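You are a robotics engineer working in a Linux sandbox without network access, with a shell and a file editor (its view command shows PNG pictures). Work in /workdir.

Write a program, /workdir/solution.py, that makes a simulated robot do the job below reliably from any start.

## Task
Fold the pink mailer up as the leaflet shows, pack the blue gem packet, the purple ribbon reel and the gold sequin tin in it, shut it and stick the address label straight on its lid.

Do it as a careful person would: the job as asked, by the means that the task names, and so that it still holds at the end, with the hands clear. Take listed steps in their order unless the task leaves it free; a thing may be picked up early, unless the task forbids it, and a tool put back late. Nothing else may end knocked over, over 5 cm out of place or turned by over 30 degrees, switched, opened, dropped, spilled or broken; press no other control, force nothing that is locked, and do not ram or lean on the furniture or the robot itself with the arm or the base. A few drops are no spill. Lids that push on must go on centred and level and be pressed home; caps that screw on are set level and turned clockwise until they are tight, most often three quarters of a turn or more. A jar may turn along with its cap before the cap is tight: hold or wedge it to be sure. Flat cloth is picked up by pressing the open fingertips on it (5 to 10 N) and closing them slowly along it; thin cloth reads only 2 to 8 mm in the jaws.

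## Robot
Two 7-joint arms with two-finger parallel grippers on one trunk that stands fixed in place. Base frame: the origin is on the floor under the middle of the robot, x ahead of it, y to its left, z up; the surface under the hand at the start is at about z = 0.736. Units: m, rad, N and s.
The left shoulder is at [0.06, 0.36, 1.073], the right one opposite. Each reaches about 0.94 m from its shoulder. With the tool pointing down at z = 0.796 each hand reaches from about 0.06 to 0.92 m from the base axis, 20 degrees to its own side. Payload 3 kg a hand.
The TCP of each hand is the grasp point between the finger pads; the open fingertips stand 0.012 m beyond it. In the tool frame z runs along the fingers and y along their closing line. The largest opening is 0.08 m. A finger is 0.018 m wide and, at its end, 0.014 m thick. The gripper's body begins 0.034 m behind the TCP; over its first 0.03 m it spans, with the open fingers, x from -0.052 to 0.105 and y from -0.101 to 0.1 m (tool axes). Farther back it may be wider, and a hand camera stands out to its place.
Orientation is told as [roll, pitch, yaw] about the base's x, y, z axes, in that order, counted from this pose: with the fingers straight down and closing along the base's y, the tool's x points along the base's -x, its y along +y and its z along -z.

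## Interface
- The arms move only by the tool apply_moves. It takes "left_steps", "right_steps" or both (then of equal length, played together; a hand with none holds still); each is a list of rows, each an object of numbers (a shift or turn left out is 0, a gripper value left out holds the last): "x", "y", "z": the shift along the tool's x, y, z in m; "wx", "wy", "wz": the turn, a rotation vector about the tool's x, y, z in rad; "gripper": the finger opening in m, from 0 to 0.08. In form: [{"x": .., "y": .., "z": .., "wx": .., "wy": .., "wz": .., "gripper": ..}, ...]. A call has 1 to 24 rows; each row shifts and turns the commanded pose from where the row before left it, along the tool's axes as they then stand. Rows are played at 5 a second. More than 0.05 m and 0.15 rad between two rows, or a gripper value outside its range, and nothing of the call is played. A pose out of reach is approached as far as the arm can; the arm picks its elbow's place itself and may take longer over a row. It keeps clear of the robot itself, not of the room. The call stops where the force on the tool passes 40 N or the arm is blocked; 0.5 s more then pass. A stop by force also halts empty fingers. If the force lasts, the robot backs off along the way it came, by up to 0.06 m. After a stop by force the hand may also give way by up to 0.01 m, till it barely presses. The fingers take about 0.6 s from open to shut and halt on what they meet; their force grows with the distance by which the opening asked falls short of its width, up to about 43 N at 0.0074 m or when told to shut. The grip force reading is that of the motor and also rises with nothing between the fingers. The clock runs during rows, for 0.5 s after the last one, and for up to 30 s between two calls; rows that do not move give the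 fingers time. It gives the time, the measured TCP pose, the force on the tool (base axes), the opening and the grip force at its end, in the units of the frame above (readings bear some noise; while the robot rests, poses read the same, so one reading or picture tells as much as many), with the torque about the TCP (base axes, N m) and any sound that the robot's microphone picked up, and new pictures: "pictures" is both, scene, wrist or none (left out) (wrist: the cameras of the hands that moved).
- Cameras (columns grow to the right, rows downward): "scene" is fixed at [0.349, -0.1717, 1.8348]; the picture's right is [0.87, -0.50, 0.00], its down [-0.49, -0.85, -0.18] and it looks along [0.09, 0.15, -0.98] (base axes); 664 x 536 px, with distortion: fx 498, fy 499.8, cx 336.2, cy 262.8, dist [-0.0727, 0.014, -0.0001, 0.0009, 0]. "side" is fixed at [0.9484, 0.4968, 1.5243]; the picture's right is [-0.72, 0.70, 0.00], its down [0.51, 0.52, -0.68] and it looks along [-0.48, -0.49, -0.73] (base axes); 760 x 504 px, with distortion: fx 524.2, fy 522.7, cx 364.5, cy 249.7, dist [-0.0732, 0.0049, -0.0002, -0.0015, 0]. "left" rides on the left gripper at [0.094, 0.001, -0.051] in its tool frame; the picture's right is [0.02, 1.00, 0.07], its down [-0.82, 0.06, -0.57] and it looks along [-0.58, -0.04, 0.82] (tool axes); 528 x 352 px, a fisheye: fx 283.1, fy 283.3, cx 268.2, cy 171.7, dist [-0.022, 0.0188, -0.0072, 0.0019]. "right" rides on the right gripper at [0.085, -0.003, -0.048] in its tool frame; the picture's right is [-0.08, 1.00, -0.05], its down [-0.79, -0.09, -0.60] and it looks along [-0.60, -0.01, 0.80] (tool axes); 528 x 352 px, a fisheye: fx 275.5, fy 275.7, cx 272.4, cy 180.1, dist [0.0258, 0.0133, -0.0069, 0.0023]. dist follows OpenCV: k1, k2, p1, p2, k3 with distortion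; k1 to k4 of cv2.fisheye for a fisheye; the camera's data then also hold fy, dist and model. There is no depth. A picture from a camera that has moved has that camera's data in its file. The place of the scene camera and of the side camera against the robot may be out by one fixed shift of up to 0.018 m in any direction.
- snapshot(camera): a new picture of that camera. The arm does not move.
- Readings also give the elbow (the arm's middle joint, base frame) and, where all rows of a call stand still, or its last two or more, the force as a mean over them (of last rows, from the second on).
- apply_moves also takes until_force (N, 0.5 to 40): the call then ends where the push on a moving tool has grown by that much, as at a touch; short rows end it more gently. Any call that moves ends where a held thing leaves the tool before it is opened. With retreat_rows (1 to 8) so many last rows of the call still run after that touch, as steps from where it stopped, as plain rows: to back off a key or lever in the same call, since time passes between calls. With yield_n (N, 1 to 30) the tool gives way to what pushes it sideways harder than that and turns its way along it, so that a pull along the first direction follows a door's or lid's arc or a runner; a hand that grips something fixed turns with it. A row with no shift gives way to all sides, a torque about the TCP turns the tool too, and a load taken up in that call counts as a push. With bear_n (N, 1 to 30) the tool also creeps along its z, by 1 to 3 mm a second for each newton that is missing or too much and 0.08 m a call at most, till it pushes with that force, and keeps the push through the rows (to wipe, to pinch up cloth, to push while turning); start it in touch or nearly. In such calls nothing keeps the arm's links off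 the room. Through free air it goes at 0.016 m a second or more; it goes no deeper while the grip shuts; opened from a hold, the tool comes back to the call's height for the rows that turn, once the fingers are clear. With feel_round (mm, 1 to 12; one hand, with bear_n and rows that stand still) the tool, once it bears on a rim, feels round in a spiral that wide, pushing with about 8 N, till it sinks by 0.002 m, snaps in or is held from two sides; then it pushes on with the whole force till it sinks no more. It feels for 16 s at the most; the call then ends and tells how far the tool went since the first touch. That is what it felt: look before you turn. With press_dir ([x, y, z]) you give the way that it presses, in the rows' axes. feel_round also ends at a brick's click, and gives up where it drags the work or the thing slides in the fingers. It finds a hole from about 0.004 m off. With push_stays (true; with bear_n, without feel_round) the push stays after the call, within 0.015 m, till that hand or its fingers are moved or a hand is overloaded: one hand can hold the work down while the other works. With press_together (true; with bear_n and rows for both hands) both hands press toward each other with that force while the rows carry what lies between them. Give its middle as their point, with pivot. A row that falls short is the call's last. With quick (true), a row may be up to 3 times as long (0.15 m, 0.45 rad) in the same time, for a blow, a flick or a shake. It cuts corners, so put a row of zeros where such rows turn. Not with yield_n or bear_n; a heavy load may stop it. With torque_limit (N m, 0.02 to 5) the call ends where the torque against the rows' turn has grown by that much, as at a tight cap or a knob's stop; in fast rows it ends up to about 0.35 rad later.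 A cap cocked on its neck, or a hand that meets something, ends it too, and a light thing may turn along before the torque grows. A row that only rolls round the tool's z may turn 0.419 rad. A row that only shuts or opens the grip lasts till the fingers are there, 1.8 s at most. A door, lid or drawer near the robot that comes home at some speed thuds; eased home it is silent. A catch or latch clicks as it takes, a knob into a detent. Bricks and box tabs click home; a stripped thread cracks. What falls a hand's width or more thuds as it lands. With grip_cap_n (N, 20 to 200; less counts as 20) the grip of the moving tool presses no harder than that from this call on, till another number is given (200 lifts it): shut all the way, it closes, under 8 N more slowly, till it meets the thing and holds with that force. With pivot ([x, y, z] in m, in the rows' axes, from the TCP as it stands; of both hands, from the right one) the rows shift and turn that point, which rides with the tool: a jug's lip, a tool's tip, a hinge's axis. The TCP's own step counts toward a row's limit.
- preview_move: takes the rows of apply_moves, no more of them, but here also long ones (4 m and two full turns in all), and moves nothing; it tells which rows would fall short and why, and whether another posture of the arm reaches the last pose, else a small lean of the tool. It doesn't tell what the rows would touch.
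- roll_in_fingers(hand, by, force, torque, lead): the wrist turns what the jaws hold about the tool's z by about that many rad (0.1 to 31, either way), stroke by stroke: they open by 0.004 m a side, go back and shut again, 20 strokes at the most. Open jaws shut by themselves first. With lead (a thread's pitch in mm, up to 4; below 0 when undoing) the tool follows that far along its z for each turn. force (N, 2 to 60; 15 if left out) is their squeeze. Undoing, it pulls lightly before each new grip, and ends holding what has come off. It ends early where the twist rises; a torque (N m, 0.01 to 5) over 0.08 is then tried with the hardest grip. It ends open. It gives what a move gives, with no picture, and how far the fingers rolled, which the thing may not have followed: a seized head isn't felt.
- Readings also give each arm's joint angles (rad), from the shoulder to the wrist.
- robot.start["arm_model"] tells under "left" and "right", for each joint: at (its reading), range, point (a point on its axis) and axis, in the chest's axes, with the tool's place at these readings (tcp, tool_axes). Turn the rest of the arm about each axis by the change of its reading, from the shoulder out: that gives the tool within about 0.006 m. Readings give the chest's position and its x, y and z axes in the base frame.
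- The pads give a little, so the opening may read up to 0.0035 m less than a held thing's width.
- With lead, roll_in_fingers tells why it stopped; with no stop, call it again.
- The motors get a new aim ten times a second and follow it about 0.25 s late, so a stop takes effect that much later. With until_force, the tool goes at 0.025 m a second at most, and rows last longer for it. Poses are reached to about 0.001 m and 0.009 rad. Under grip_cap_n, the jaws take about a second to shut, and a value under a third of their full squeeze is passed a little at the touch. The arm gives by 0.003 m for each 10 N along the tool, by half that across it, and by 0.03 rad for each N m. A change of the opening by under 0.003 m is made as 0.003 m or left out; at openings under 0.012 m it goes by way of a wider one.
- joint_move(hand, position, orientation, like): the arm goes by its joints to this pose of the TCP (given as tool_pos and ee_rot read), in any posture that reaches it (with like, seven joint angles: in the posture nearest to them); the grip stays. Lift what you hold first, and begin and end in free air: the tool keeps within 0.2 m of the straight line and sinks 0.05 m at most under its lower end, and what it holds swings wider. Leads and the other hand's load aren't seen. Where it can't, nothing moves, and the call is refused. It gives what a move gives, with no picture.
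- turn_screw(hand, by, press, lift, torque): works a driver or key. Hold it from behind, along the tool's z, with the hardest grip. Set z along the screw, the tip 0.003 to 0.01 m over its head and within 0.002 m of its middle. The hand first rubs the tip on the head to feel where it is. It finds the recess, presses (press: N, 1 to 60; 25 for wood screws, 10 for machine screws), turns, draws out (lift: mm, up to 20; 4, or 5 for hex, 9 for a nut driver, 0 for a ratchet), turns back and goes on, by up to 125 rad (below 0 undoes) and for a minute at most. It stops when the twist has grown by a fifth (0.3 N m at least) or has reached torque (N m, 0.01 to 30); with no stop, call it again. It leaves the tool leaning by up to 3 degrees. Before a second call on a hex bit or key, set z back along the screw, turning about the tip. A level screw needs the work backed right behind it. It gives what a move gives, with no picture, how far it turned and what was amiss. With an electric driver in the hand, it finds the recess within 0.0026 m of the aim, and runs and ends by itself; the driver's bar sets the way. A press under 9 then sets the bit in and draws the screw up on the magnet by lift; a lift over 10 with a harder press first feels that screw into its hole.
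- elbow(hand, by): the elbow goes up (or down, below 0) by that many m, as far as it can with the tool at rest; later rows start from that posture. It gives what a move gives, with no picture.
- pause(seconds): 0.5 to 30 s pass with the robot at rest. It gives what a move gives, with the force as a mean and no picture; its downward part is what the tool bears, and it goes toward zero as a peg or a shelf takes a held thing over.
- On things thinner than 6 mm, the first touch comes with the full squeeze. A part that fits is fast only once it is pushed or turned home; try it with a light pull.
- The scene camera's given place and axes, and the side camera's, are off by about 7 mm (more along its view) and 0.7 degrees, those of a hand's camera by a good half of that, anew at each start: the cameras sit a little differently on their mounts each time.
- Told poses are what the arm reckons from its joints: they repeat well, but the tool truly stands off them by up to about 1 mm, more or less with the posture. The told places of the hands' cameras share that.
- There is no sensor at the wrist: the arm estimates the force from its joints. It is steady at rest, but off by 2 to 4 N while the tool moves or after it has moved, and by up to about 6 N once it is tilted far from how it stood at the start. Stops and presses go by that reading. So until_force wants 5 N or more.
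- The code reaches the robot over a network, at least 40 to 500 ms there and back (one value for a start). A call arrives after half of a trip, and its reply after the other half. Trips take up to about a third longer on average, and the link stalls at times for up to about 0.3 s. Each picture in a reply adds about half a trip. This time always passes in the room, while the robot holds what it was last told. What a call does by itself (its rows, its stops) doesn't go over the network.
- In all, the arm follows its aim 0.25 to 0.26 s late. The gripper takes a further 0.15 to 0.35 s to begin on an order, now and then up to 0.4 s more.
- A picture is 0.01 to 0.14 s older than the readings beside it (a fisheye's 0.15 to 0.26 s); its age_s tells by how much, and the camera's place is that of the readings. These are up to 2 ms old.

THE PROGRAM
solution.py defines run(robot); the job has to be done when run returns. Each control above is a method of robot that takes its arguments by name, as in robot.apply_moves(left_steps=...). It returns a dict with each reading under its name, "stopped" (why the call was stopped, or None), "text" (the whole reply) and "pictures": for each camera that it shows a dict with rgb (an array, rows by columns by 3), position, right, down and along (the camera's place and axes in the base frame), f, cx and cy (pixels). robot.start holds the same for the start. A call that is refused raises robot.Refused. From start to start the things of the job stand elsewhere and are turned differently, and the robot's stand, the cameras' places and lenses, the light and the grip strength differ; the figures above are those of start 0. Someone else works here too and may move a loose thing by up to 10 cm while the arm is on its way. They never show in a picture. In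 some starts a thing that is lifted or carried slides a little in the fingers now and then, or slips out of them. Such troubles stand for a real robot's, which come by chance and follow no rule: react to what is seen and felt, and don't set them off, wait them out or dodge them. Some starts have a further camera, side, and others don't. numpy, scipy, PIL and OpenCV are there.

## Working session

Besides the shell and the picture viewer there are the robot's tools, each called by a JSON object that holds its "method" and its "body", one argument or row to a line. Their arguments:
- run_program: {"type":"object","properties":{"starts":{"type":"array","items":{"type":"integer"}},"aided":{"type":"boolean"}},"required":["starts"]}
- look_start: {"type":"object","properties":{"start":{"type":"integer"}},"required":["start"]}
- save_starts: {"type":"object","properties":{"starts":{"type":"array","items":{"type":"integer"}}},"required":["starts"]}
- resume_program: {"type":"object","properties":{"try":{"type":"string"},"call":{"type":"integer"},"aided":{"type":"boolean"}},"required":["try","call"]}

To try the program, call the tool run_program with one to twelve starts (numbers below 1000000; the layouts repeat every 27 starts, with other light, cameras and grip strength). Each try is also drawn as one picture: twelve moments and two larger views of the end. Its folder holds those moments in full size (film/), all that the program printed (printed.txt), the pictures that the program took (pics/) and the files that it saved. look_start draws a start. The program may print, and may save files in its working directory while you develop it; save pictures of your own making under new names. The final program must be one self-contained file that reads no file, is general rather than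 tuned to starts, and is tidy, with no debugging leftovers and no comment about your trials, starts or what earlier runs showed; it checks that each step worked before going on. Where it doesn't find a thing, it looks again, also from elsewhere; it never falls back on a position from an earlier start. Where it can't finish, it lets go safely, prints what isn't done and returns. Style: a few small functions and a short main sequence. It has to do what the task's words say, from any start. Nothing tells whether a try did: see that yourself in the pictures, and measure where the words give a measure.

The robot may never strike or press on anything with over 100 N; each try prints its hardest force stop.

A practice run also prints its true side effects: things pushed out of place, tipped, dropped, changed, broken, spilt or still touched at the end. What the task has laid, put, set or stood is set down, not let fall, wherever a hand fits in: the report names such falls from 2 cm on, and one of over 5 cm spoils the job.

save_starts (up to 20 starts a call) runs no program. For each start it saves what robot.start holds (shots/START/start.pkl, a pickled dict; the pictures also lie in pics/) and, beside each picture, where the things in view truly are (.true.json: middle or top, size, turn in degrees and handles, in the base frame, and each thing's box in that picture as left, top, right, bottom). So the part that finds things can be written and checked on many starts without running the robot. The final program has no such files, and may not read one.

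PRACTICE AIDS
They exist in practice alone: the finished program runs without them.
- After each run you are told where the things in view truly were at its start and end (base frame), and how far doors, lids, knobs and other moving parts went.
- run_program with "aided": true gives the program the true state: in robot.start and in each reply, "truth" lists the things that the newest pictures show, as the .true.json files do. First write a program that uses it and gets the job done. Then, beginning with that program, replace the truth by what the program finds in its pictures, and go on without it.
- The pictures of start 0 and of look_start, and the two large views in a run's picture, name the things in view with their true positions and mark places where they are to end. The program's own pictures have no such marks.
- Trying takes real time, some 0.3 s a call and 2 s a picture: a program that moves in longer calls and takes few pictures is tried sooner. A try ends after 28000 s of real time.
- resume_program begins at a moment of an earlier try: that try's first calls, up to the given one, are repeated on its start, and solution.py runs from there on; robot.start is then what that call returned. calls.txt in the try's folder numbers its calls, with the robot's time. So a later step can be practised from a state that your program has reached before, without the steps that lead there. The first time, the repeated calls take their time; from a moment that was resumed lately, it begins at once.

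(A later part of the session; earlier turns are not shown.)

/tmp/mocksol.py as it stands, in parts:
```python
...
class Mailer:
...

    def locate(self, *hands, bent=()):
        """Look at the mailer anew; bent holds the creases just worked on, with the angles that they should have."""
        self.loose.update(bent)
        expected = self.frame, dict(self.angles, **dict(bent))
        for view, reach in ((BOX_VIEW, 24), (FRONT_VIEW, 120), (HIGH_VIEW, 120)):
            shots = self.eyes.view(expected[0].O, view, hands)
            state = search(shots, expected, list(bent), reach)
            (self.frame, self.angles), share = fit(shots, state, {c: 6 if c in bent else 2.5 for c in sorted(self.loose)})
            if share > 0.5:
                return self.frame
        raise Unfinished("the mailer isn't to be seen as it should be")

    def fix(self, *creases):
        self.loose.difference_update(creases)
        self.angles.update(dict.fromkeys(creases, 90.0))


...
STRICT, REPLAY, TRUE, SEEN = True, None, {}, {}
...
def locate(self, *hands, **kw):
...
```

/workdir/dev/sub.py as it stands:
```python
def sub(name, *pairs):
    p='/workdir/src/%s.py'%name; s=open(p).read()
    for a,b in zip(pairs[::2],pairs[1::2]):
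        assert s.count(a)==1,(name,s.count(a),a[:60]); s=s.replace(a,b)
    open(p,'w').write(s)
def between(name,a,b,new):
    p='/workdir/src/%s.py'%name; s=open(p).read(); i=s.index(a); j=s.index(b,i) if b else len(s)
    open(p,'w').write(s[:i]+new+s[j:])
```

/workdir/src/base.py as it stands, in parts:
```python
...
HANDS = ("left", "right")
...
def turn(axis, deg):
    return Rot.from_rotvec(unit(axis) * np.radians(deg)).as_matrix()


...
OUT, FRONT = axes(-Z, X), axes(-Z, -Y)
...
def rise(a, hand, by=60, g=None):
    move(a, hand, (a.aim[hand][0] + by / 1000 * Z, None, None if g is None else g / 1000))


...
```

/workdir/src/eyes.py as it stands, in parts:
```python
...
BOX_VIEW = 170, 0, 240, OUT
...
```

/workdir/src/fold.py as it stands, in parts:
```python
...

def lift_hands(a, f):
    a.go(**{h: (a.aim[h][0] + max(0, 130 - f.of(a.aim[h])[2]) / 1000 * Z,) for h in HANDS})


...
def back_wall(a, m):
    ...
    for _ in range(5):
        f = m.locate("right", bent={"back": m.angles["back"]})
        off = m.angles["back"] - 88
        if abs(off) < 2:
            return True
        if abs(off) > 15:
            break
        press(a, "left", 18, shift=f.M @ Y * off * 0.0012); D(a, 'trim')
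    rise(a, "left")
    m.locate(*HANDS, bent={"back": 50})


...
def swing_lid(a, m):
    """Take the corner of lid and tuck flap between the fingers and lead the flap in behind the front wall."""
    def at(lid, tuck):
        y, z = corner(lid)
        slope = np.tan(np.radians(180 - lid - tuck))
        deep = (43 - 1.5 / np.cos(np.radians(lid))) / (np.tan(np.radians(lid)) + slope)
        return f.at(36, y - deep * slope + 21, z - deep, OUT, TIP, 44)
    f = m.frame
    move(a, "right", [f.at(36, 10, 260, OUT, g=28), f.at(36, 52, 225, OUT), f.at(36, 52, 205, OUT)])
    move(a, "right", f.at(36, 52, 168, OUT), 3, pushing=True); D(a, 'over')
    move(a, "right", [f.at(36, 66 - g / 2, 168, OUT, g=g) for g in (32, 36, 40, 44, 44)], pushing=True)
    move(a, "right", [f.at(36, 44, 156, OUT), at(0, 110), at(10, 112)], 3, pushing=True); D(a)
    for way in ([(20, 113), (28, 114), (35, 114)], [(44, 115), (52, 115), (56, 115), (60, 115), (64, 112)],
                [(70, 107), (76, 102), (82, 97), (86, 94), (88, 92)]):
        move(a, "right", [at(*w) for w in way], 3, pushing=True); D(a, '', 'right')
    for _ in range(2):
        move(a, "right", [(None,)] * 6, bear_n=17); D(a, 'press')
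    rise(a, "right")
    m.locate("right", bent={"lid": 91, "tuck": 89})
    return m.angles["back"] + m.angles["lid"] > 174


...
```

```bash
cd /workdir && cat src/things.py src/dbg.py src/stub.py
```

```text
# Rectangles about the mailer (half width, front, back) that its card, the fingers and the hands' bodies pass over.
CARD_ROOM = [(218, -52, 52), (132, -112, 205), (77, -112, 266)]
FINGER_ROOM = [(262, -110, 110), (190, -125, 150), (95, -205, 0)]
HAND_ROOM = [(345, -60, 85), (270, -135, 130), (160, -260, 0), (200, 0, 225)]
# The open fingers, the body and the camera of a hand, as boxes in tool axes.
HAND = np.array([((-9, -56, -40), (9, 56, 12)), ((-30, -101, -200), (30, 101, -34)), ((-52, -35, -200), (115, 35, -34))])
PIVOT, SWING = 55, 70


def fence(f, outline, heights):
    """Points all round a thing with that outline."""
    return np.array([f.P(x, y, z) for x, y in [*outline, *rim(outline, 10)[:, 0, :2]] for z in heights])


def gap(f, room, pts):
    """How far each point lies outside the room, in mm."""
    x, y, _ = f.local(np.atleast_2d(pts)).T
    out = np.array([[abs(x) - w, np.maximum(front - y, y - rear)] for w, front, rear in room])
    return (np.linalg.norm(np.maximum(out, 0), axis=1) + np.minimum(out.max(1), 0)).min(0)


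def clearance(p, R, pts):
    """How far the nearest of the points is from an open hand in that pose, in mm."""
    q = ((pts - p) @ R * 1000)[:, None]
    return np.maximum(HAND[:, 0] - q, q - HAND[:, 1]).max(2).min()


class Table:
    """The table's near edge, the things that have to stay where they are, and the things to pack."""

    def __init__(self, eyes, shots, z):
        self.eyes = eyes
        self.edge, leaflet = find_borders(shots, z)
        self.area = np.array([(self.edge.O[0] + 0.86) / 2, -0.05, z]), (round((0.94 - self.edge.O[0]) * 500), 620), 2
        self.things = {name: find(shots, *self.area) or self.look_about(name, find) for name, find in FINDERS.items()}
        self.label = find_label(shots, *self.area)
        l = self.locate_label()
        self.fixed = np.vstack([fence(l, FEEDER, (-50, -25, 0)), fence(l, LABEL, [0]), fence(leaflet, box(-12, 10, -215, 215), (10, 60, 120))])

    def near(self, p):
        return np.array([*p[:2], self.edge.O[2]]), (140, 140), 1

    def look_about(self, name, find):
        for view in (HIGH_VIEW, WIDE_VIEW, REAR_VIEW, FRONT_VIEW):
            for shot in self.eyes.view(TABLE.O, view):
                found = find([shot], *self.area)
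                if found:
                    return found
        raise Unfinished(f"the {name} is nowhere to be seen")

    def locate_label(self):
        """Measure the label on its feeder from two sides."""
        for _ in range(3):
            p = (self.label or self.look_about("label", find_label)).O
            shots = self.eyes.shoot(right=(p + (-0.02, 0.04, 0.14), DOWN, 0.08))
            self.label = find_label(shots, *self.near(p))
            if self.label:
                shots += self.eyes.shoot(right=self.label.at(-45, -25, 80, turn(Y, -35) @ FRONT))
                self.label, share = fit_label(shots, self.label)
                if share > 0.6:
                    return self.label
            self.label = None
        raise Unfinished("the label isn't to be seen on its feeder")

    def obstacles(self, but):
        return np.vstack([self.fixed] + [fence(t, box(-23, 23, -23, 23) if t.round else box(-38, 38, -23, 23), [12])
                                         for name, t in self.things.items() if t and name != but])


def sweep_gap(f, goal, pts):
    """How far each point stays from the blank on its way to the goal: first slid, then turned."""
    p, q = f.sub(0, PIVOT), goal.sub(0, PIVOT)
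    way = [Frame(p.O + t * (q.O - p.O), p.M) for t in np.linspace(0.2, 1, 5)]
    way += [q.sub(0, 0, t * wrap(f.yaw - goal.yaw)) for t in np.linspace(0, 1, 13)]
    return np.min([gap(w.sub(0, -PIVOT), CARD_ROOM + [(170, -90, 90)], pts) for w in way], 0)


def in_the_way(f, goal, pts):
    return 45 - np.minimum(gap(goal, FINGER_ROOM, pts), sweep_gap(f, goal, pts))


def work_place(f, table):
    """Where to fold: square to the robot, on the table, clear of what must stay and, if it can be, of the loose things."""
    def cost(goal):
        x, y, _ = goal.O
        blocked = max(0, 10 - min(gap(goal, HAND_ROOM, table.fixed).min(), sweep_gap(f, goal, table.fixed).min()))
        overhang = max(0, 150 - table.edge.local(goal.O)[0])
        moves = sum(0.03 if t.O[1] > y else 0.15 for t in table.things.values() if in_the_way(f, goal, t.O)[0] > 0)
        return abs(x - 0.5) + abs(y - 0.05) + 0.1 * blocked + 0.02 * overhang + moves
    return min((Frame((x, y, f.O[2]), turn(Z, -90)) for x in np.arange(0.42, 0.565, 0.01) for y in np.arange(0.03, 0.125, 0.015)), key=cost)


def free_spot(f, goal, table, name, hand):
    """The nearest place for a thing that is out of the way and easy for that hand to get at."""
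    p, others = table.things[name].O, table.obstacles(name)
    spots = np.array([(x, y, p[2]) for x in np.arange(0.3, 0.8, 0.01) for y in np.arange(max(table.label.O[1] - 0.16, -0.45), 0.6, 0.01)])
    reach = np.linalg.norm((spots - SHOULDER[hand])[:, :2], axis=1)
    spots = spots[(table.edge.local(spots)[:, 0] > 60) & (reach > 0.37) & (reach < 0.72) & (in_the_way(f, goal, spots) < -20)]
    for q in spots[np.argsort(np.linalg.norm(spots - p, axis=1))]:
        if clearance(q + 0.016 * Z, DOWN, others) > 25:
            return q
    raise Unfinished(f"there is no room to put the {name} aside")


def drag(a, f, goal):
    """Slide and turn the flat blank towards the goal, caged between fingers in two opposite notches."""
    def finger(hand, g, slack, z):
        side = 1 if hand == "right" else -1
        half = abs(g.M.T @ DOWN) @ (9, 14, 0)
        return g.P(*(side * np.sign(notch) * (np.abs(notch) + half[:2] + slack)), z + 12), DOWN, 0

    def both(way):
        for i in range(0, len(way), 8):
            a.go(**{h: [finger(h, g, slack, floor[h] + z) for g, slack, z in way[i:i + 8]] for h in HANDS})

    def bearing(notch):
        return wrap(f.yaw + np.degrees(np.arctan2(notch[1], notch[0])) + 90)

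    def reach(notch):
        return np.clip(bearing(notch) + wrap(goal.yaw - f.yaw), -SWING, SWING) - bearing(notch)
    notches = [n for n in ((132, 52), (132, -52), (-132, 52), (-132, -52)) if abs(bearing(n)) < SWING + 4]
    notch = max(notches, key=lambda n: abs(reach(n)) - 0.01 * abs(bearing(n)))
    floor = dict.fromkeys(HANDS, 0)
    both([(f, 12, 110), (f, 12, 60)])
    for h in HANDS:
        move(a, h, [finger(h, f, (-15, -35), z) for z in (60, 30, 18, 12, 10)])
        a.touch(h)
        floor[h] = max(f.of(a.pose(h))[2] - 1.3, 0.3)
        move(a, h, [finger(h, f, slack, floor[h] + 10) for slack in ((-15, -35), 12)], 15)
    both([(f, 12, 5), (f, 12, 2)] + [(f, slack, 0) for slack in (12, 12, 8, 4, 1)])
    p, q = f.sub(0, PIVOT), goal.sub(0, PIVOT)
    way = [Frame(p.O + t * (q.O - p.O), p.M) for t in np.linspace(0, 1, 2 + int(np.linalg.norm(q.O - p.O) / 0.008))]
    way += [way[-1].sub(0, 0, t) for t in np.linspace(0, reach(notch), 2 + int(abs(reach(notch)) / 2.5))]
    way = [g.sub(0, -PIVOT) for g in way]
    both([(g, 1, 0) for g in way]); D(a, 'drag%.0f%+.0f %.1f %.1f' % (bearing(notch), reach(notch), *floor.values()))
    both([(way[-1], slack, z) for slack, z in ((1, 0), (6, 0), (12, 0), (12, 0), (12, 20), (12, 110))])
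    return way[-1]


def grasp(a, hand, t, obstacles):
    """The pose, as near to the upright and usual one as may be, in which the hand closes across a thing and meets nothing."""
    def pose(yaw, lean):
        R = turn(Z, yaw) @ turn(Y, lean) @ DOWN
        return t.P(0, 0, 4 + abs(R[2]) @ (9, 0, 12)) - turn(Z, yaw) @ X * (0 if t.round else 0.005), R

    def cost(choice):
        p, R = pose(*choice)
        wrist = np.linalg.norm((p - 0.23 * R[:, 2] - SHOULDER[hand])[:2]) * 1000
        room = clearance(p, R, obstacles)
        return abs(choice[0]) + 6 * abs(choice[1]) + 5 * max(0, 12 - room) + 30 * max(0, 2 - room) + 30 * max(0, 333 - wrist, wrist - 750)
    swing = np.degrees(np.arctan2(*(t.O - SHOULDER[hand])[1::-1]))
    yaws = range(-180, 180, 15) if t.round else wrap(t.yaw + np.array([0, 180]))
    yaws = [y for y in yaws if (y - swing) * (1 if hand == "right" else -1) > -100]
    for choice in sorted(((yaw, lean) for yaw in yaws for lean in (0, -10, -20, 10, 20, 38)), key=cost)[:30]:
        p, R = pose(*choice)
        if a.reaches(hand, (p + 0.13 * Z, R), (p + 0.05 * Z, R), (p, R)):
            return p, R
    raise Unfinished("a thing lies out of reach")


def pick(a, table, name, hand, obstacles):
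    """Come down on a thing, looking twice on the way in case it has been moved, and grip it; gives its width, or None."""
    t = table.things[name]
    for height in (0.13, 0.04):
        p, R = grasp(a, hand, t, obstacles)
        was, t = t, FINDERS[name](table.eyes.shoot(**{hand: (p + height * Z, R, 0.08)}), *table.near(t.O))
        table.things[name] = t or (was if height < 0.1 else None)
        if not t or np.linalg.norm(t.O - was.O) > 0.015:
            break
    else:
        p, R = grasp(a, hand, t, obstacles)
        move(a, hand, [(p + z * Z, R) for z in (0.03, 0.022, 0.018)])
        if not move(a, hand, (p,), 2, until_force=8) and abs(jaws(a, hand, 0, 20) - t.width) < 9:
            return a.width(hand)
        jaws(a, hand, 80)
    move(a, hand, (p + 0.13 * Z,)); D(a, 'missed')


def fetch(a, table, name, f, obstacles):
    """Get a thing into the jaws of the hand on its side of f; gives the hand and the thing's width."""
    for _ in range(6):
        table.things[name] = table.things[name] or table.look_about(name, FINDERS[name])
        hand = "left" if table.things[name].O[1] > f.O[1] else "right"
        home(a, f.O[1], *HANDS)
        width = pick(a, table, name, hand, obstacles)
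        if width:
            D(a, '%s w%.1f' % (name, width))
            return hand, width
    raise Unfinished(f"the {name} can't be picked up")


def set_down(a, hand, way, p, width):
    """Carry the held thing along the way, lower it to the first touch, the TCP to p at most, and let go; tells whether it got there."""
    stop = move(a, hand, way + [(p + z * Z,) for z in (0.045, 0.031, 0.025)], 20)
    if stop and a.width(hand) > width - 10:
        raise Unfinished("the hand was stopped while carrying")
    if not stop:
        move(a, hand, (p,), 1.5, until_force=6); D(a, 'down%.1f' % ((a.pose(hand)[0] - p)[2] * 1000))
    held = a.width(hand) > width - 10
    jaws(a, hand, width + 7)
    rise(a, hand, max(0, (p - a.aim[hand][0])[2] * 1000 + 115))
    return held


def put_aside(a, table, name, f, goal):
    hand, width = fetch(a, table, name, f.sub(0, PIVOT), table.obstacles(name))
    spot = free_spot(f, goal, table, name, hand); D(a, '>%s' % np.round(spot[:2], 2))
    p, R = a.aim[hand]
    q = np.array([*spot[:2], p[2] - 0.003])
    lift = 0.05 if all(clearance(p + t * (q - p), R, table.fixed) > 30 for t in (0, 0.3, 0.7)) else 0.1
    set_down(a, hand, [(p + lift * Z,), (q + lift * Z, turn(Z, -np.degrees(np.arctan2(-R[0, 1], R[1, 1]))) @ R)], q, width)
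    table.things[name] = FINDERS[name](table.eyes.shoot(**{hand: (None, None, 0.08)}), *table.near(a.aim[hand][0]))
    table.things[name] = table.things[name] or table.look_about(name, FINDERS[name])
    home(a, goal.O[1], hand)


def make_room(a, table, m):
    """Put aside what is in the way, and bring the flat blank to where it can be folded."""
    goal = work_place(m.frame, table); D(a, 'goal%s' % goal.O[:2])
    for _ in range(12):
        f = m.frame
        blocking = [name for name, t in table.things.items() if in_the_way(f, goal, t.O)[0] > 0]
        if blocking:
            put_aside(a, table, max(blocking, key=lambda name: abs(table.things[name].O[1] - goal.O[1])), f, goal)
            continue
        f = m.locate(*HANDS)
        if np.linalg.norm(f.O - goal.O) < 0.008 and abs(wrap(f.yaw - goal.yaw)) < 3:
            return
        m.frame = drag(a, f, goal)
    raise Unfinished("the blank can't be brought into place")


def pack(a, table, m, name):
    """The packet goes to the right, the reel to the left, and the tin onto the packet."""
    f = m.frame
    mailer = np.vstack([fence(f, box(-90, 90, -53, 53), (20, 40, 64)), fence(f, box(-132, 132, 48, 64), (80, 130, 180, 215))])
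    hand, width = fetch(a, table, name, f, np.vstack([table.obstacles(name), mailer]))
    x = (51 - width / 2) * (-1 if name == "ribbon reel" else 1)
    way = [(a.aim[hand][0] + 0.09 * Z,), f.side(hand).at(270, -10, 95, FRONT), f.at(x, -4, 90, FRONT)]
    arrived = set_down(a, hand, way, f.P(x, -4, 28), width)
    t = FINDERS[name](table.eyes.shoot(**{hand: (None, None, 0.08)}), *table.near(a.aim[hand][0]))
    inside = arrived or gap(f, [(80, -50, 50)], t.O if t else a.aim[hand][0])[0] < 0
    table.things[name] = None if inside else t
    move(a, hand, f.side(hand).at(200, -40, 170, FRONT))
    m.locate(*HANDS)
    return inside

import json, time
STRICT, REPLAY, TRUE, SEEN = True, None, {}, {}
SHORT = {"front wall": ("F", "front"), "back wall": ("B", "back"), "lid": ("lid", "lid"), "tuck flap": ("tuck", "tuck")}
for h in HANDS:
    SHORT.update({h + " " + k: (h[0] + s, h + " " + n) for k, s, n in (("front ear", "fe", "front ear"), ("back ear", "be", "back ear"), ("outer wall", "o", "outer"),
                                                                 ("wall top", "t", "top"), ("inner wall", "i", "inner"), ("lid wing", "w", "wing"))})
SHORT = {"pink mailer " + k: v for k, v in SHORT.items()}


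def note(r):
    keys = ("time:", "stops so far", "left_", "right_", "chest", "left joints", "right joints")
    return " | ".join(l for l in r["text"].split("\n") if not l.startswith(keys) and "as much as was asked" not in l)


_play = Arms.play


def _logged(self, tracks, **kw):
    s = _play(self, tracks, **kw)
    n = note(self.last)
    if n:
        print("[!%d %s]" % (self.robot.n, "left tool" if "held thing" in n and "heard" not in n else n[:90]), end=" ")
    return s


Arms.play = _logged


class Spy:
    """Logs every call of the robot; replays an earlier log first."""
    def __init__(self, robot):
        global print
        self._r, self.start, self.Refused, self.old = robot, robot.start, robot.Refused, []
        open("log.txt", "w").close()
        if REPLAY:
            self.old = [json.loads(l) for l in open(REPLAY[0] + "/log.txt")][:REPLAY[1] + 1]
            self.start = self.old[0][2]
            _p = print
            print = lambda *x, **k: self.n >= REPLAY[1] and _p(*x, **k)
        self.n = -1; self._dump("start", {}, self.start)
    def _dump(self, name, kw, r):
        self.n += 1
        TRUE.update({t["name"]: t for t in r.get("truth") or []})
        with open("log.txt", "a") as f:
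            f.write(json.dumps((name, kw, {k: v for k, v in r.items() if k != "pictures"}), default=lambda o: np.asarray(o).tolist()) + "\n")
    def __getattr__(self, name):
        def call(**kw):
            if self.n + 1 < len(self.old):
                was, _, r = self.old[self.n + 1]
                assert was == name, (self.n + 1, was, name)
                if name == "snapshot":
                    f = r.setdefault("pic", "%s/pics/%03d_%s" % (REPLAY[0], self.n + 1, kw["camera"]))
                    c = {k: np.array(v) if isinstance(v, list) else v for k, v in json.load(open(f + ".json")).items()}
                    r["pictures"] = {kw["camera"]: dict(c, rgb=cv2.imread(f + ".png")[:, :, ::-1].copy())}
            else:
                r = getattr(self._r, name)(**kw)
            self._dump(name, kw, r)
            return r
        return call


_init = Arms.__init__
Arms.__init__ = lambda self, robot: _init(self, robot if type(robot).__name__ == "Mock" else Spy(robot))


def D(a, tag="", hand=None):
    now = {v[0]: TRUE[k]["now"] for k, v in SHORT.items() if k in TRUE}
    ch = {k: v for k, v in now.items() if abs(v - SEEN.get(k, 0)) > 3.5}
    SEEN.update(ch)
    print(tag, *["%s=%.0f" % kv for kv in ch.items()], *(["%.0fN" % np.linalg.norm(a.force(hand))] if hand else []), end="|")


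def S(a, tag):
    print()
    print("# " + tag, "@%d" % a.robot.n, end=": ")


_locate, _fit = Mailer.locate, fit
SHARE = [0]


def fit(*x):
    out = _fit(*x); SHARE[0] = out[1]
    if out[1] < .7: print("share%.2f" % out[1], end=" ")
    return out


def locate(self, *hands, **kw):
    f = _locate(self, *hands, **kw)
    t, out = TRUE.get("pink mailer"), []
    if t:
        e, yaw = -f.local(t["centre"])[:2], wrap(f.yaw - t["yaw"])
        if np.linalg.norm(e) > 1.8 or abs(yaw) > 1.2: out.append("%.0f,%.0f,%.1f" % (*e, yaw))
        out += ["%s%.0f/%.0f" % (s, self.angles[n], TRUE[k]["now"]) for k, (s, n) in SHORT.items() if k in TRUE and n in kw.get("bent", ()) and abs(self.angles[n] - TRUE[k]["now"]) > (1.5 if s == "B" else 8)]
    else:
        out += ["%s%.0f" % (s, self.angles[n]) for k, (s, n) in SHORT.items() if n in kw.get("bent", ())]
    if out: print("<%d %s>" % (self.eyes.a.robot.n, " ".join(out)), end="")
    return f


Mailer.locate = locate
_run = run


def run(robot):
    _run(robot)
    t = TRUE.get("pink mailer")
    if t:
        f = Frame(t["centre"], turn(Z, t["yaw"]))
        print("\nEND", t["centre"], t["yaw"], *[(n[-4:], np.round(f.local(TRUE[n]["centre"])).astype(int).tolist(), TRUE[n]["tilt"]) for n in ("blue gem packet", "purple ribbon reel", "gold sequin tin", "address label") if n in TRUE],
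              TRUE["address label"]["yaw"] - t["yaw"], *["%s=%.0f" % (v[0], TRUE[k]["now"]) for k, v in SHORT.items() if k in TRUE and abs(TRUE[k]["now"] - 90) > 3])

# Truth stubs for the mock.
def survey(a, eyes):
    TRUE.update({t["name"]: t for t in a.robot.truth}); t = TRUE["pink mailer"]
    f = Frame(t["centre"][:2] + [a.robot.z], turn(Z, t["yaw"]))
    eyes.view(TABLE.O, HIGH_VIEW); eyes.view(TABLE.O, WIDE_VIEW)
    middle = np.clip(f.P(0, 60, 0), (0.5, -0.1, 0), (0.56, 0.1, 1))
    eyes.view(middle, REAR_VIEW) + eyes.view(middle, FRONT_VIEW)
    return [], f
Shot = lambda *x: None
search = lambda shots, state, *x: state
fit = lambda shots, state, *x: ((state[0], dict(state[1], back=88 if state[1]["back"] > 80 else state[1]["back"])), 1)
Mailer.locate = _locate
# edge x at y=0 and its yaw; leaflet x, y, yaw
LAY = {15: (.305, 7, .824, .108, 7), 10: (.43, 6, .956, .128, -4), 13: (.38, 0, .832, -.012, 3), 2: (.34, -4, .804, -.288, -19), 26: (.288, -4, .796, -.208, -8), 7: (.38, -2, .844, -.032, 16),
       8: (.39, 2, .888, -.204, -5), 9: (.383, 5, .904, -.084, 9), 16: (.268, -6, .756, -.168, 1), 23: (.393, 2, .888, -.028, -4), 25: (.444, -6, .896, -.24, -16), 6: (.404, -5, .928, -.044, -1)}
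FOOT = [.79, .79, .76, .77, .8, .85, .92, .79, .89, .89, .96, .71, .85, .84, .86, .80, .75, .8, .76, .79, .76, .81, .77, .88, .77, .85, .8]
def find_borders(shots, z):
    import sys; i = int(sys.argv[1]); v = LAY.get(i, (FOOT[i] - .49, 0, FOOT[i] + .01, 0, 0))
    return Frame((v[0], 0, z), turn(Z, v[1])), Frame((v[2], v[3], z), turn(Z, v[4]))
def _thing(name, shots, centre, half, pitch):
    t = TRUE[name]
    return Thing(np.array([*t["centre"][:2], centre[2]]) if pitch == 2 else centre, t["yaw"] if np.linalg.norm(centre[:2] - t["centre"][:2]) < .01 or pitch == 2 else 0, 2, "gem" not in name)
FINDERS = {k: partial(_thing, c + " " + k) for k, c in zip(FINDERS, ("blue", "purple", "gold"))}
find_label = lambda *x: Frame(TRUE["address label"]["centre"], turn(Z, TRUE["address label"]["yaw"]))
fit_label = lambda shots, l: (l, 1 if len(shots) == 2 or DONE else DONE.append(1) or 0)
DONE = []
_lock = lock
def lock(a, hand, s):
    rise(a, OTHER[hand], 30); return True
```

```bash
cd /workdir && sed -i 's/^BOX_VIEW = .*/BOX_VIEW = 170, 28, 240, turn(Z, 68) @ FRONT/' src/eyes.py && ./mk stub && (seq 0 26 | OMP_NUM_THREADS=1 BRIEF=1 xargs -P2 -n1 python3 dev/mock.py 2>&1 | cut -c1-220 | tail -40)
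```

```text
goal[0.49  0.045] >[0.43 0.38] drag13-35 ['0'] []
goal[0.45 0.03] >[0.56 0.36] >[0.43 0.36] drag-13+35 ['1'] []
goal[0.47  0.105] >[0.55 0.44] >[0.43 0.44] drag-11+33 ['3'] []
goal[0.5   0.045] >[0.56 0.38] >[0.48 0.38] drag49+21 drag-67+88 ['2'] [('survey', -0.57), ('room', -0.71), ('rib', -0.66), ('label', -0.57)]
goal[0.48 0.06] >[0.54 0.39] drag-22+0 ['4'] []
goal[0.51  0.045] >[0.49 0.38] >[0.72 0.26] drag-4-18 ['5'] []
goal[0.56  0.045] >[0.64 0.38] drag-47+69 ['6'] []
goal[0.51  0.045] >[0.48 0.38] >[0.71 0.28] drag9+13 ['7'] []
goal[0.54 0.12] >[0.51 0.45] >[0.45 0.45] drag1+21 ['8'] [('survey', -0.57), ('room', -0.53), ('label', -0.57)]
goal[0.53 0.09] >[ 0.49 -0.24] >[0.48 0.42] >[0.71 0.36] drag36-58 ['9'] []
goal[0.56 0.12] >[0.46 0.45] >[0.74 0.38] drag-5-65 drag67-88 ['10'] []
goal[0.42 0.06] >[0.63 0.31] >[0.43 0.39] drag-21+43 ['11'] [('room', -0.51)] room: 0.06l4; ears l: 0.04l4; wing r: 0.05l4; shut: SHORT10@468;
goal[0.51  0.105] >[0.44 0.44] >[0.69 0.37] drag20-42 ['12'] []
goal[0.53  0.045] >[0.71 0.3 ] >[0.51 0.38] drag-19-3 ['13'] [('room', -0.52), ('rib', -0.57)]
goal[0.52  0.045] >[0.52 0.38] >[0.73 0.26] drag-2-20 ['14'] [('survey', -0.57), ('room', -0.62), ('seq', -0.57), ('label', -0.57)]
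goal[0.5   0.045] >[0.68 0.3 ] drag20+2 ['15'] []
goal[0.46  0.045] >[0.43 0.38] >[0.67 0.26] drag14+8 ['16'] [('survey', -0.54), ('room', -0.54), ('label', -0.54)]
goal[0.5   0.045] >[0.43 0.38] >[ 0.47 -0.29] >[0.69 0.29] drag-20-2 ['17'] [] room: 0.06l4 SHORT38@44;
goal[0.47  0.075] >[0.44 0.41] >[0.69 0.28] drag18+4 ['18'] []
goal[0.49  0.045] >[0.54 0.38] >[0.43 0.38] drag11-33 ['19'] []
goal[0.46 0.06] >[0.43 0.39] >[0.67 0.28] drag-16-6 ['20'] []
goal[0.5  0.09] >[0.5  0.42] >[0.43 0.42] drag-6+76 drag-67+88 ['21'] []
goal[0.46  0.045] >[0.51 0.38] >[0.43 0.38] drag-19+89 drag-67+88 ['22'] [('room', -0.56)]
goal[0.54 0.09] >[0.54 0.43] >[0.72 0.37] drag31-53 ['23'] []
goal[0.47  0.045] >[0.46 0.38] >[0.52 0.38] drag-19+41 ['24'] [('survey', -0.52), ('room', -0.58), ('label', -0.52)]
goal[0.56 0.03] >[0.77 0.28] >[0.7  0.35] drag43-65 ['25'] [('survey', -0.56), ('room', -0.6), ('seq', -0.59), ('label', -0.56)]
goal[0.5   0.045] >[0.68 0.3 ] >[ 0.34 -0.26] drag-2-20 ['26'] [('room', -0.53), ('seq', -0.57)]
```

```bash
cd /workdir && ./mk
```

```text
(no output)
```

{"method": "run_program", "body": {
  "starts": [13],
  "aided": true
}}

```text
start 13: the program ran to its end; ended at 1217 s after 499 calls; force stops 0; side effects: none; picture: runs/077_start13/film.png
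truly, at the start (base frame, m): pink mailer middle [0.514, -0.091, 0.748], turned -87.0 degrees; blue gem packet middle [0.514, 0.184, 0.754], turned -101.0 degrees; pink mailer inside top [0.518, -0.091, 0.749], turned -87.0 degrees; purple ribbon reel middle [0.51, -0.469, 0.754], turned -68.0 degrees; gold sequin tin middle [0.624, 0.22, 0.754], turned -119.0 degrees; address label middle [0.628, -0.412, 0.822], turned -116.0 degrees; pink mailer left inner wall middle [0.505, 0.095, 0.748], turned to -0.0 degrees (shut 90.0, open 0.0); pink mailer left wall top middle [0.507, 0.062, 0.748], turned to -0.0 degrees (shut 90.0, open 0.0); pink mailer right inner wall middle [0.522, -0.276, 0.748], turned to -0.0 degrees (shut 90.0, open 0.0); pink mailer left outer wall middle [0.508, 0.028, 0.748], turned to -0.0 degrees (shut 90.0, open 0.0); pink mailer right front ear middle [0.438, -0.202, 0.748], turned to -0.0 degrees (shut 90.0, open 0.0); pink mailer right wall top middle [0.521, -0.243, 0.748], turned to -0.0 degrees (shut 90.0, open 0.0); pink mailer left back ear middle [0.589, 0.02, 0.748], turned to 0.0 degrees (shut 90.0, open 0.0); pink mailer right outer wall middle [0.519, -0.21, 0.748], turned to -0.0 degrees (shut 90.0, open 0.0); pink mailer left front ear middle [0.428, 0.013, 0.748], turned to -0.0 degrees (shut 90.0, open 0.0); pink mailer left lid wing middle [0.671, 0.016, 0.748], turned to 0.0 degrees (shut 90.0, open 0.0)
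truly, at the end (base frame, m): pink mailer middle [0.535, 0.045, 0.748], turned -91.0 degrees; blue gem packet middle [0.543, 0.011, 0.757], turned 179.0 degrees; pink mailer inside top [0.539, 0.045, 0.749], turned -91.0 degrees; purple ribbon reel middle [0.532, 0.069, 0.757], turned -68.0 degrees; gold sequin tin middle [0.533, 0.018, 0.772], turned -120.0 degrees; address label middle [0.628, -0.412, 0.822], turned -116.0 degrees; pink mailer right wall top middle [0.535, -0.04, 0.809], turned to 84.5 degrees (shut 90.0, open 0.0); label feeder middle [0.671, -0.434, 0.784], turned -116.0 degrees; pink mailer left wall top middle [0.536, 0.13, 0.809], turned to 89.3 degrees (shut 90.0, open 0.0); pink mailer right outer wall middle [0.535, -0.044, 0.779], turned to 89.6 degrees (shut 90.0, open 0.0); pink mailer right front ear middle [0.506, -0.04, 0.777], turned to 89.4 degrees (shut 90.0, open 0.0); pink mailer right inner wall middle [0.535, -0.037, 0.78], turned to 94.8 degrees (shut 90.0, open 0.0); pink mailer right lid wing middle [0.537, -0.031, 0.785], turned to 92.9 degrees (shut 90.0, open 0.0); pink mailer right back ear middle [0.563, -0.041, 0.777], turned to 89.4 degrees (shut 90.0, open 0.0); pink mailer left outer wall middle [0.536, 0.133, 0.779], turned to 89.5 degrees (shut 90.0, open 0.0); pink mailer left front ear middle [0.507, 0.13, 0.777], turned to 89.4 degrees (shut 90.0, open 0.0)
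truly, parts that move: pink mailer left inner wall turns from 90 (shut) to 0 (open) degrees: -0 at the start, -0 to 137.8 on the way, 90 at the end; pink mailer left wall top turns from 90 (shut) to 0 (open) degrees: -0 at the start, -0 to 90.3 on the way, 89.3 at the end; pink mailer right inner wall turns from 90 (shut) to 0 (open) degrees: -0 at the start, -0 to 140.2 on the way, 94.8 at the end; pink mailer left outer wall turns from 90 (shut) to 0 (open) degrees: -0 at the start, -0 to 90.5 on the way, 89.5 at the end; pink mailer right front ear turns from 90 (shut) to 0 (open) degrees: -0 at the start, -52.9 to 153.5 on the way, 89.4 at the end; pink mailer right wall top turns from 90 (shut) to 0 (open) degrees: -0 at the start, -2.3 to 85.1 on the way, 84.5 at the end; pink mailer left back ear turns from 90 (shut) to 0 (open) degrees: 0 at the start, -0.1 to 150.2 on the way, 89.4 at the end; pink mailer right outer wall turns from 90 (shut) to 0 (open) degrees: -0 at the start, -0.7 to 90.5 on the way, 89.6 at the end

# survey @0: 
# room @28: goal[0.53  0.045]|sequin tin w48.3|>[0.71 0.3 ]|down3.1|gem packet w41.7|>[0.51 0.38]|down3.5|drag-19-3 2.3 1.3|
# F @94: pry-0.9 e0 F=17|pry-0.9 e2 F=43| F=18|fold F=148 lfe=-31 rfe=-31 17N|> F=92|
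# ears r @121: pry-1.0 e0 rbe=26|pry-1.0 e1 rbe=50| rbe=22|fold rbe=148 2N|> rbe=88|sweep F=85 rfe=154|> rfe=91|
# ears l @151: pry0.5 e0 lbe=26|pry0.5 e1 lbe=50| lbe=22|fold lbe=150 4N|> lbe=90|sweep lfe=151|> lfe=90|
# B @181: pry-0.6 e1 rt=14 ri=14|pry-0.6 e1 ri=34| rt=1 ri=13|up B=55 7N|hold B=83|trim B=90|trim B=86|
# side r @223: fold ro=7 rt=12 ri=130 3N|> ri=72|up w2.9 lbe=94 ro=1 rt=-2 ri=22 4N|rest ro=54 ri=45|<241 ro44/54>
# roll r @241: in ro=90 rt=5 ri=90|down ri=117 2N|[!248 left tool] [!254 left tool] z18.8 lbe=90 rt=69 ri=106|[!271 heard: click] z17.5 rt=84 ri=96|anchor|
# side l @284: pry0.3 e0 lt=13 li=15|pry0.3 e0 li=31| lt=3 li=12|fold lo=7 lt=15 li=129 4N|> li=71|up w2.9 lo=85 lt=2 li=16 5N|rest lo=48 li=40|<313 1,2,0.5>
# roll l @313: in lo=90 lt=10 li=86|down li=114 3N|[!321 left tool] [!336 heard: click] z18.0 lt=90 li=89|anchor F=89|
# gem @356: gem packet w41.7|down2.2|
# rib @383: ribbon reel w51.7|down0.8|
# seq @409: sequin tin w48.3|down6.2|
# wing l @435: wing lid=-7 lw=157|> lw=94|<455 0,2,-0.0>
# wing r @455: wing rw=156|> rw=93|<470 0,2,-0.1>
# tuck @470: bent lid=-18 tuck=82|> lid=-5 tuck=48|<481 0,2,-0.3>
# shut @481: over B=90 tuck=87| lid=13 tuck=112| lid=28 tuck=116 7N| lid=57 7N| lid=82 tuck=97 12N|[!489 left tool] press lid=91 tuck=88|press|<494 lid81/91>Not done: shutting it, labelling it; the lid doesn't stay down.

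END [0.535, 0.045, 0.748] -91.0 ('cket', [34, 9, 9], 0) ('reel', [-24, -3, 9], 0) (' tin', [27, -2, 24], 0) ('abel', [455, 101, 74], 0) -25.0 lw=94 rt=84 ri=95
```

```bash
cd /workdir && ls runs/077_start13/pics | tail -8 && cat dev/mont.py && python3 dev/mont.py 1 1.6 runs/077_start13/pics/494_right.png && cat dev/offline.py | head -60
```

```text
517_right.json
517_right.png
527_right.json
527_right.png
538_right.json
538_right.png
552_right.json
552_right.png
"""mont.py cols scale files... -> v/a.png"""
import sys,cv2,numpy as np
c=int(sys.argv[1]); s=float(sys.argv[2]); I=[]
for f in sys.argv[3:]:
    im=cv2.resize(cv2.imread(f),(int(528*s),int(352*s)),interpolation=cv2.INTER_AREA); cv2.putText(im,f.split('/')[-1][:5],(2,12),0,.45,(0,255,255),1); I.append(im)
I+=[I[0]*0]*(-len(I)%c)
cv2.imwrite('/workdir/v/a.png',np.vstack([np.hstack(I[i:i+c]) for i in range(0,len(I),c)]))[ WARN:0@0.054] global loadsave.cpp:275 findDecoder imread_('runs/077_start13/pics/494_right.png'): can't open/read file: check file path/integrity
Traceback (most recent call last):
  File "/workdir/dev/mont.py", line 5, in <module>
    im=cv2.resize(cv2.imread(f),(int(528*s),int(352*s)),interpolation=cv2.INTER_AREA); cv2.putText(im,f.split('/')[-1][:5],(2,12),0,.45,(0,255,255),1); I.append(im)
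cv2.error: OpenCV(4.12.0) /io/opencv/modules/imgproc/src/resize.cpp:4208: error: (-215:Assertion failed) !ssize.empty() in function 'resize'
```

```bash
cd /workdir && R=runs/077_start13; ls $R/pics/*.png | wc -l; grep -c '^\["snapshot' $R/log.txt; ls $R/pics/*.png | xargs -n1 basename | head -24 | tr '\n' ' '; echo; grep -n '^\["snapshot' $R/log.txt | cut -d: -f1 | awk '{printf "%d ", $1-1}' | cut -c1-100; echo; tail -8 $R/calls.txt | cut -c1-120; grep -c '^\["preview' $R/log.txt
```

```text
65
61
000_left.png 000_right.png 000_scene.png 000_side.png 003_left.png 004_right.png 008_left.png 009_right.png 014_left.png 015_right.png 032_right.png 036_right.png 043_left.png 048_left.png 062_left.png 070_left.png 075_left.png 091_left.png 098_left.png 099_right.png 117_left.png 118_right.png 150_left.png 151_right.png 
3 4 7 8 12 13 25 28 34 38 49 55 59 71 77 78 93 94 120 121 150 151 180 181 207 215 219 223 241 277 27

492 1203.6 s apply_moves
493 1204.9 s pause
494 1205.2 s snapshot
495 1207.9 s apply_moves
496 1210.3 s apply_moves
497 1212.3 s apply_moves
498 1213.3 s apply_moves
499 1216.5 s apply_moves
15xargs: basename: terminated by signal 13
```

```bash
cd /workdir && cat > dev/ren.py <<'E'
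"""ren.py RUN... : link pictures by call number under /workdir/p/RUN/"""
import sys,glob,os,json
def ren(run):
    R=glob.glob('/workdir/runs/%s*'%run)[0]; out='/workdir/p/%s'%run; os.makedirs(out,exist_ok=True)
    fs=sorted([f for f in glob.glob(R+'/pics/*.png') if not os.path.basename(f).startswith('000')],key=lambda f:int(os.path.basename(f).split('_')[0]))
    L=[(i,json.loads(l)) for i,l in enumerate(open(R+'/log.txt')) if l.startswith('["snapshot')]
    new=[x for x in L if 'pic' not in x[1][2]]; fs=dict(zip([i for i,_ in new],fs[len(fs)-len(new):]))
    for i,(n,kw,r) in L:
        src=r.get('pic') or fs[i][:-4]
        for e in ('.png','.json'):
            d='%s/%d%s'%(out,i,e)
            if not os.path.lexists(d): os.symlink(os.path.realpath(src+e),d)
    return [i for i,_ in L]
if __name__=='__main__':
    for r in sys.argv[1:]: print(*ren(r)[-12:])
E
python3 dev/ren.py 077
python3 - <<'E'
import sys; sys.path.insert(0,'dev')
from sub import *
sub('dbg','''"%s/pics/%03d_%s" % (REPLAY[0], self.n + 1, kw["camera"])''','''"/workdir/p/%s/%d" % (REPLAY[0].split("/")[-1][:3], self.n + 1)''')
E
sed -i 's|^replay) |replay) python3 ../dev/ren.py $2 >/dev/null; |' mk
python3 dev/mont.py 1 1.5 p/077/494.png
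```

```text
418 430 434 435 441 450 454 455 461 470 481 494
```

View /workdir/v/a.png

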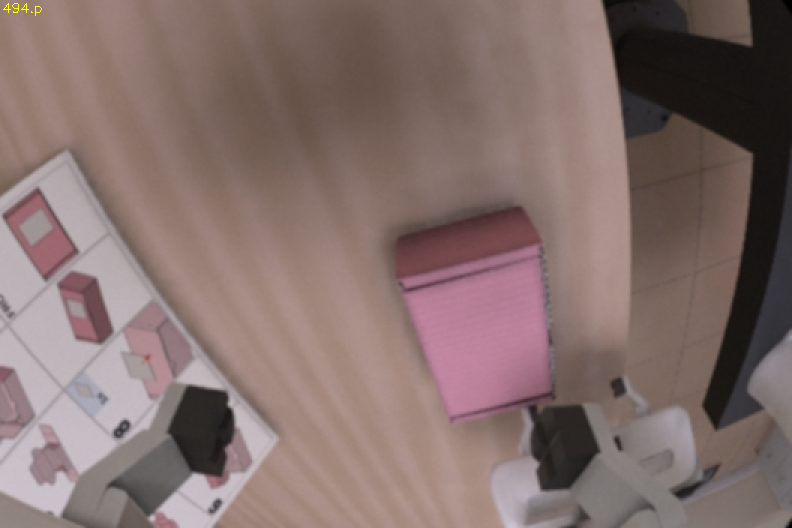

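```bash
cd /workdir && python3 - <<'E'
import sys; sys.path.insert(0,'dev')
from sub import *
sub('fold','''    rise(a, "right")
    m.locate("right", bent={"lid": 91, "tuck": 89})
    return m.angles["back"] + m.angles["lid"] > 174''','''    lift_hands(a, f)
    m.locate(*HANDS, bent={"lid": 91, "tuck": 89})
    return m.angles["lid"] > 75''')
sub('main','''    rise(a, "left")
    m.fix("left wing", "right wing", "tuck")
    m.locate(*HANDS)''','''    m.fix("left wing", "right wing", "tuck", "lid")
    m.locate(*HANDS)''')
E
./mk replay 077 490
```

```text
(no output)
```

{"method": "resume_program", "body": {
  "try": "077_start13",
  "call": 490,
  "aided": true
}}

```text
start 13: the program ran to its end; ended at 1318 s after 55 calls; force stops 0; side effects: none; picture: runs/078_start13/film.png
truly, at the start (base frame, m): pink mailer middle [0.514, -0.091, 0.748], turned -87.0 degrees; blue gem packet middle [0.514, 0.184, 0.754], turned -101.0 degrees; pink mailer inside top [0.518, -0.091, 0.749], turned -87.0 degrees; purple ribbon reel middle [0.51, -0.469, 0.754], turned -68.0 degrees; gold sequin tin middle [0.624, 0.22, 0.754], turned -119.0 degrees; address label middle [0.628, -0.412, 0.822], turned -116.0 degrees; pink mailer left inner wall middle [0.505, 0.095, 0.748], turned to -0.0 degrees (shut 90.0, open 0.0); pink mailer left wall top middle [0.507, 0.062, 0.748], turned to -0.0 degrees (shut 90.0, open 0.0); pink mailer right inner wall middle [0.522, -0.276, 0.748], turned to -0.0 degrees (shut 90.0, open 0.0); pink mailer left outer wall middle [0.508, 0.028, 0.748], turned to -0.0 degrees (shut 90.0, open 0.0); pink mailer right front ear middle [0.438, -0.202, 0.748], turned to -0.0 degrees (shut 90.0, open 0.0); pink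 mailer right wall top middle [0.521, -0.243, 0.748], turned to -0.0 degrees (shut 90.0, open 0.0); pink mailer left back ear middle [0.589, 0.02, 0.748], turned to 0.0 degrees (shut 90.0, open 0.0); pink mailer right outer wall middle [0.519, -0.21, 0.748], turned to -0.0 degrees (shut 90.0, open 0.0); pink mailer left front ear middle [0.428, 0.013, 0.748], turned to -0.0 degrees (shut 90.0, open 0.0); pink mailer left lid wing middle [0.671, 0.016, 0.748], turned to 0.0 degrees (shut 90.0, open 0.0)
truly, at the end (base frame, m): pink mailer middle [0.537, 0.044, 0.748], turned -90.0 degrees; blue gem packet middle [0.545, 0.011, 0.757], turned 179.0 degrees; pink mailer inside top [0.541, 0.044, 0.749], turned -90.0 degrees; purple ribbon reel middle [0.534, 0.071, 0.757], turned -68.0 degrees; gold sequin tin middle [0.535, 0.019, 0.772], turned -119.0 degrees; address label middle [0.538, 0.026, 0.808], turned -90.0 degrees; pink mailer right wall top middle [0.536, -0.042, 0.809], turned to 84.4 degrees (shut 90.0, open 0.0); label feeder middle [0.671, -0.434, 0.784], turned -116.0 degrees; pink mailer left wall top middle [0.538, 0.129, 0.809], turned to 89.2 degrees (shut 90.0, open 0.0); pink mailer right outer wall middle [0.536, -0.045, 0.779], turned to 89.6 degrees (shut 90.0, open 0.0); pink mailer right front ear middle [0.507, -0.041, 0.777], turned to 89.4 degrees (shut 90.0, open 0.0); pink mailer right inner wall middle [0.536, -0.038, 0.78], turned to 94.9 degrees (shut 90.0, open 0.0); pink mailer right lid wing middle [0.538, -0.032, 0.784], turned to 92.8 degrees (shut 90.0, open 0.0); pink mailer right back ear middle [0.565, -0.042, 0.777], turned to 89.5 degrees (shut 90.0, open 0.0); pink mailer left outer wall middle [0.538, 0.132, 0.779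], turned to 89.5 degrees (shut 90.0, open 0.0); pink mailer left front ear middle [0.508, 0.129, 0.777], turned to 89.4 degrees (shut 90.0, open 0.0)
truly, parts that move: pink mailer left inner wall turns from 90 (shut) to 0 (open) degrees: -0 at the start, -0 to 137.8 on the way, 90.1 at the end; pink mailer left wall top turns from 90 (shut) to 0 (open) degrees: -0 at the start, -0 to 90.3 on the way, 89.2 at the end; pink mailer right inner wall turns from 90 (shut) to 0 (open) degrees: -0 at the start, -0 to 140.2 on the way, 94.9 at the end; pink mailer left outer wall turns from 90 (shut) to 0 (open) degrees: -0 at the start, -0 to 90.5 on the way, 89.5 at the end; pink mailer right front ear turns from 90 (shut) to 0 (open) degrees: -0 at the start, -52.9 to 153.5 on the way, 89.4 at the end; pink mailer right wall top turns from 90 (shut) to 0 (open) degrees: -0 at the start, -2.3 to 85.1 on the way, 84.4 at the end; pink mailer left back ear turns from 90 (shut) to 0 (open) degrees: 0 at the start, -0.1 to 150.2 on the way, 89.5 at the end; pink mailer right outer wall turns from 90 (shut) to 0 (open) degrees: -0 at the start, -0.7 to 90.5 on the way, 89.6 at the end
press|<495 lid78/92>
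# label @499: w0.30|
END [0.537, 0.044, 0.748] -90.0 ('cket', [33, 8, 9], 0) ('reel', [-27, -3, 9], 0) (' tin', [25, -2, 24], 0) ('abel', [18, 1, 60], 3) 0.0 lw=93 rt=84 ri=95
```

```bash
cd /workdir && python3 dev/ren.py 078 && python3 dev/mont.py 3 0.8 $(for i in $(python3 dev/ren.py 078 | cut -d' ' -f2,3,6,7,8,12); do echo p/078/$i.png; done)
```

```text
481 494 495 498 499 503 506 515 534 535 538 539
```

View /workdir/v/a.png

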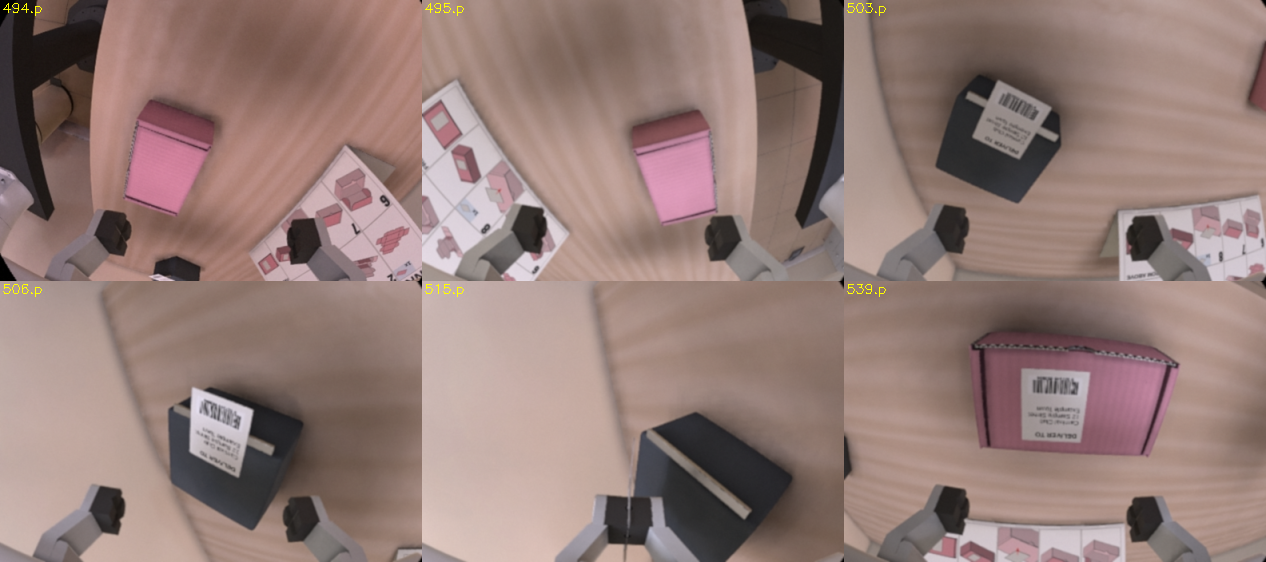

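```bash
cd /workdir && python3 - <<'E'
import sys; sys.path.insert(0,'dev')
from sub import *
sub('fold','''    m.locate(*HANDS, bent={"lid": 91, "tuck": 89})
    return m.angles["lid"] > 75''','''    m.locate(*HANDS, bent={"lid": 91, "tuck": 89}, view=LID_VIEW)
    return m.angles["lid"] > 75''')
sub('see','def locate(self, *hands, bent=()):','def locate(self, *hands, bent=(), view=None):','((BOX_VIEW, 24),','((view or BOX_VIEW, 24),')
sub('eyes','''BOX_VIEW = 170, 28, 240, turn(Z, 68) @ FRONT
''','''BOX_VIEW = 170, 28, 240, turn(Z, 68) @ FRONT
LID_VIEW = 170, 100, 240, turn(Z, 115) @ FRONT
''')
E
./mk stub && (echo 2 10 11 25 | tr ' ' '\n' | OMP_NUM_THREADS=1 BRIEF=1 xargs -P2 -n1 python3 dev/mock.py 2>&1 | cut -c1-220 | tail -40); ./mk
```

```text
goal[0.56 0.12] >[0.46 0.45] >[0.74 0.38] drag-5-65 drag67-88 ['10'] []
goal[0.5   0.045] >[0.56 0.38] >[0.48 0.38] drag49+21 drag-67+88 ['2'] [('survey', -0.57), ('room', -0.71), ('rib', -0.66), ('label', -0.57)]
goal[0.42 0.06] >[0.63 0.31] >[0.43 0.39] drag-21+43 ['11'] [('room', -0.51)] room: 0.06l4; ears l: 0.04l4; wing r: 0.05l4; shut: 0.07l4 SHORT30@464;
goal[0.56 0.03] >[0.77 0.28] >[0.7  0.35] drag43-65 ['25'] [('survey', -0.56), ('room', -0.6), ('seq', -0.59), ('label', -0.56)]
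```

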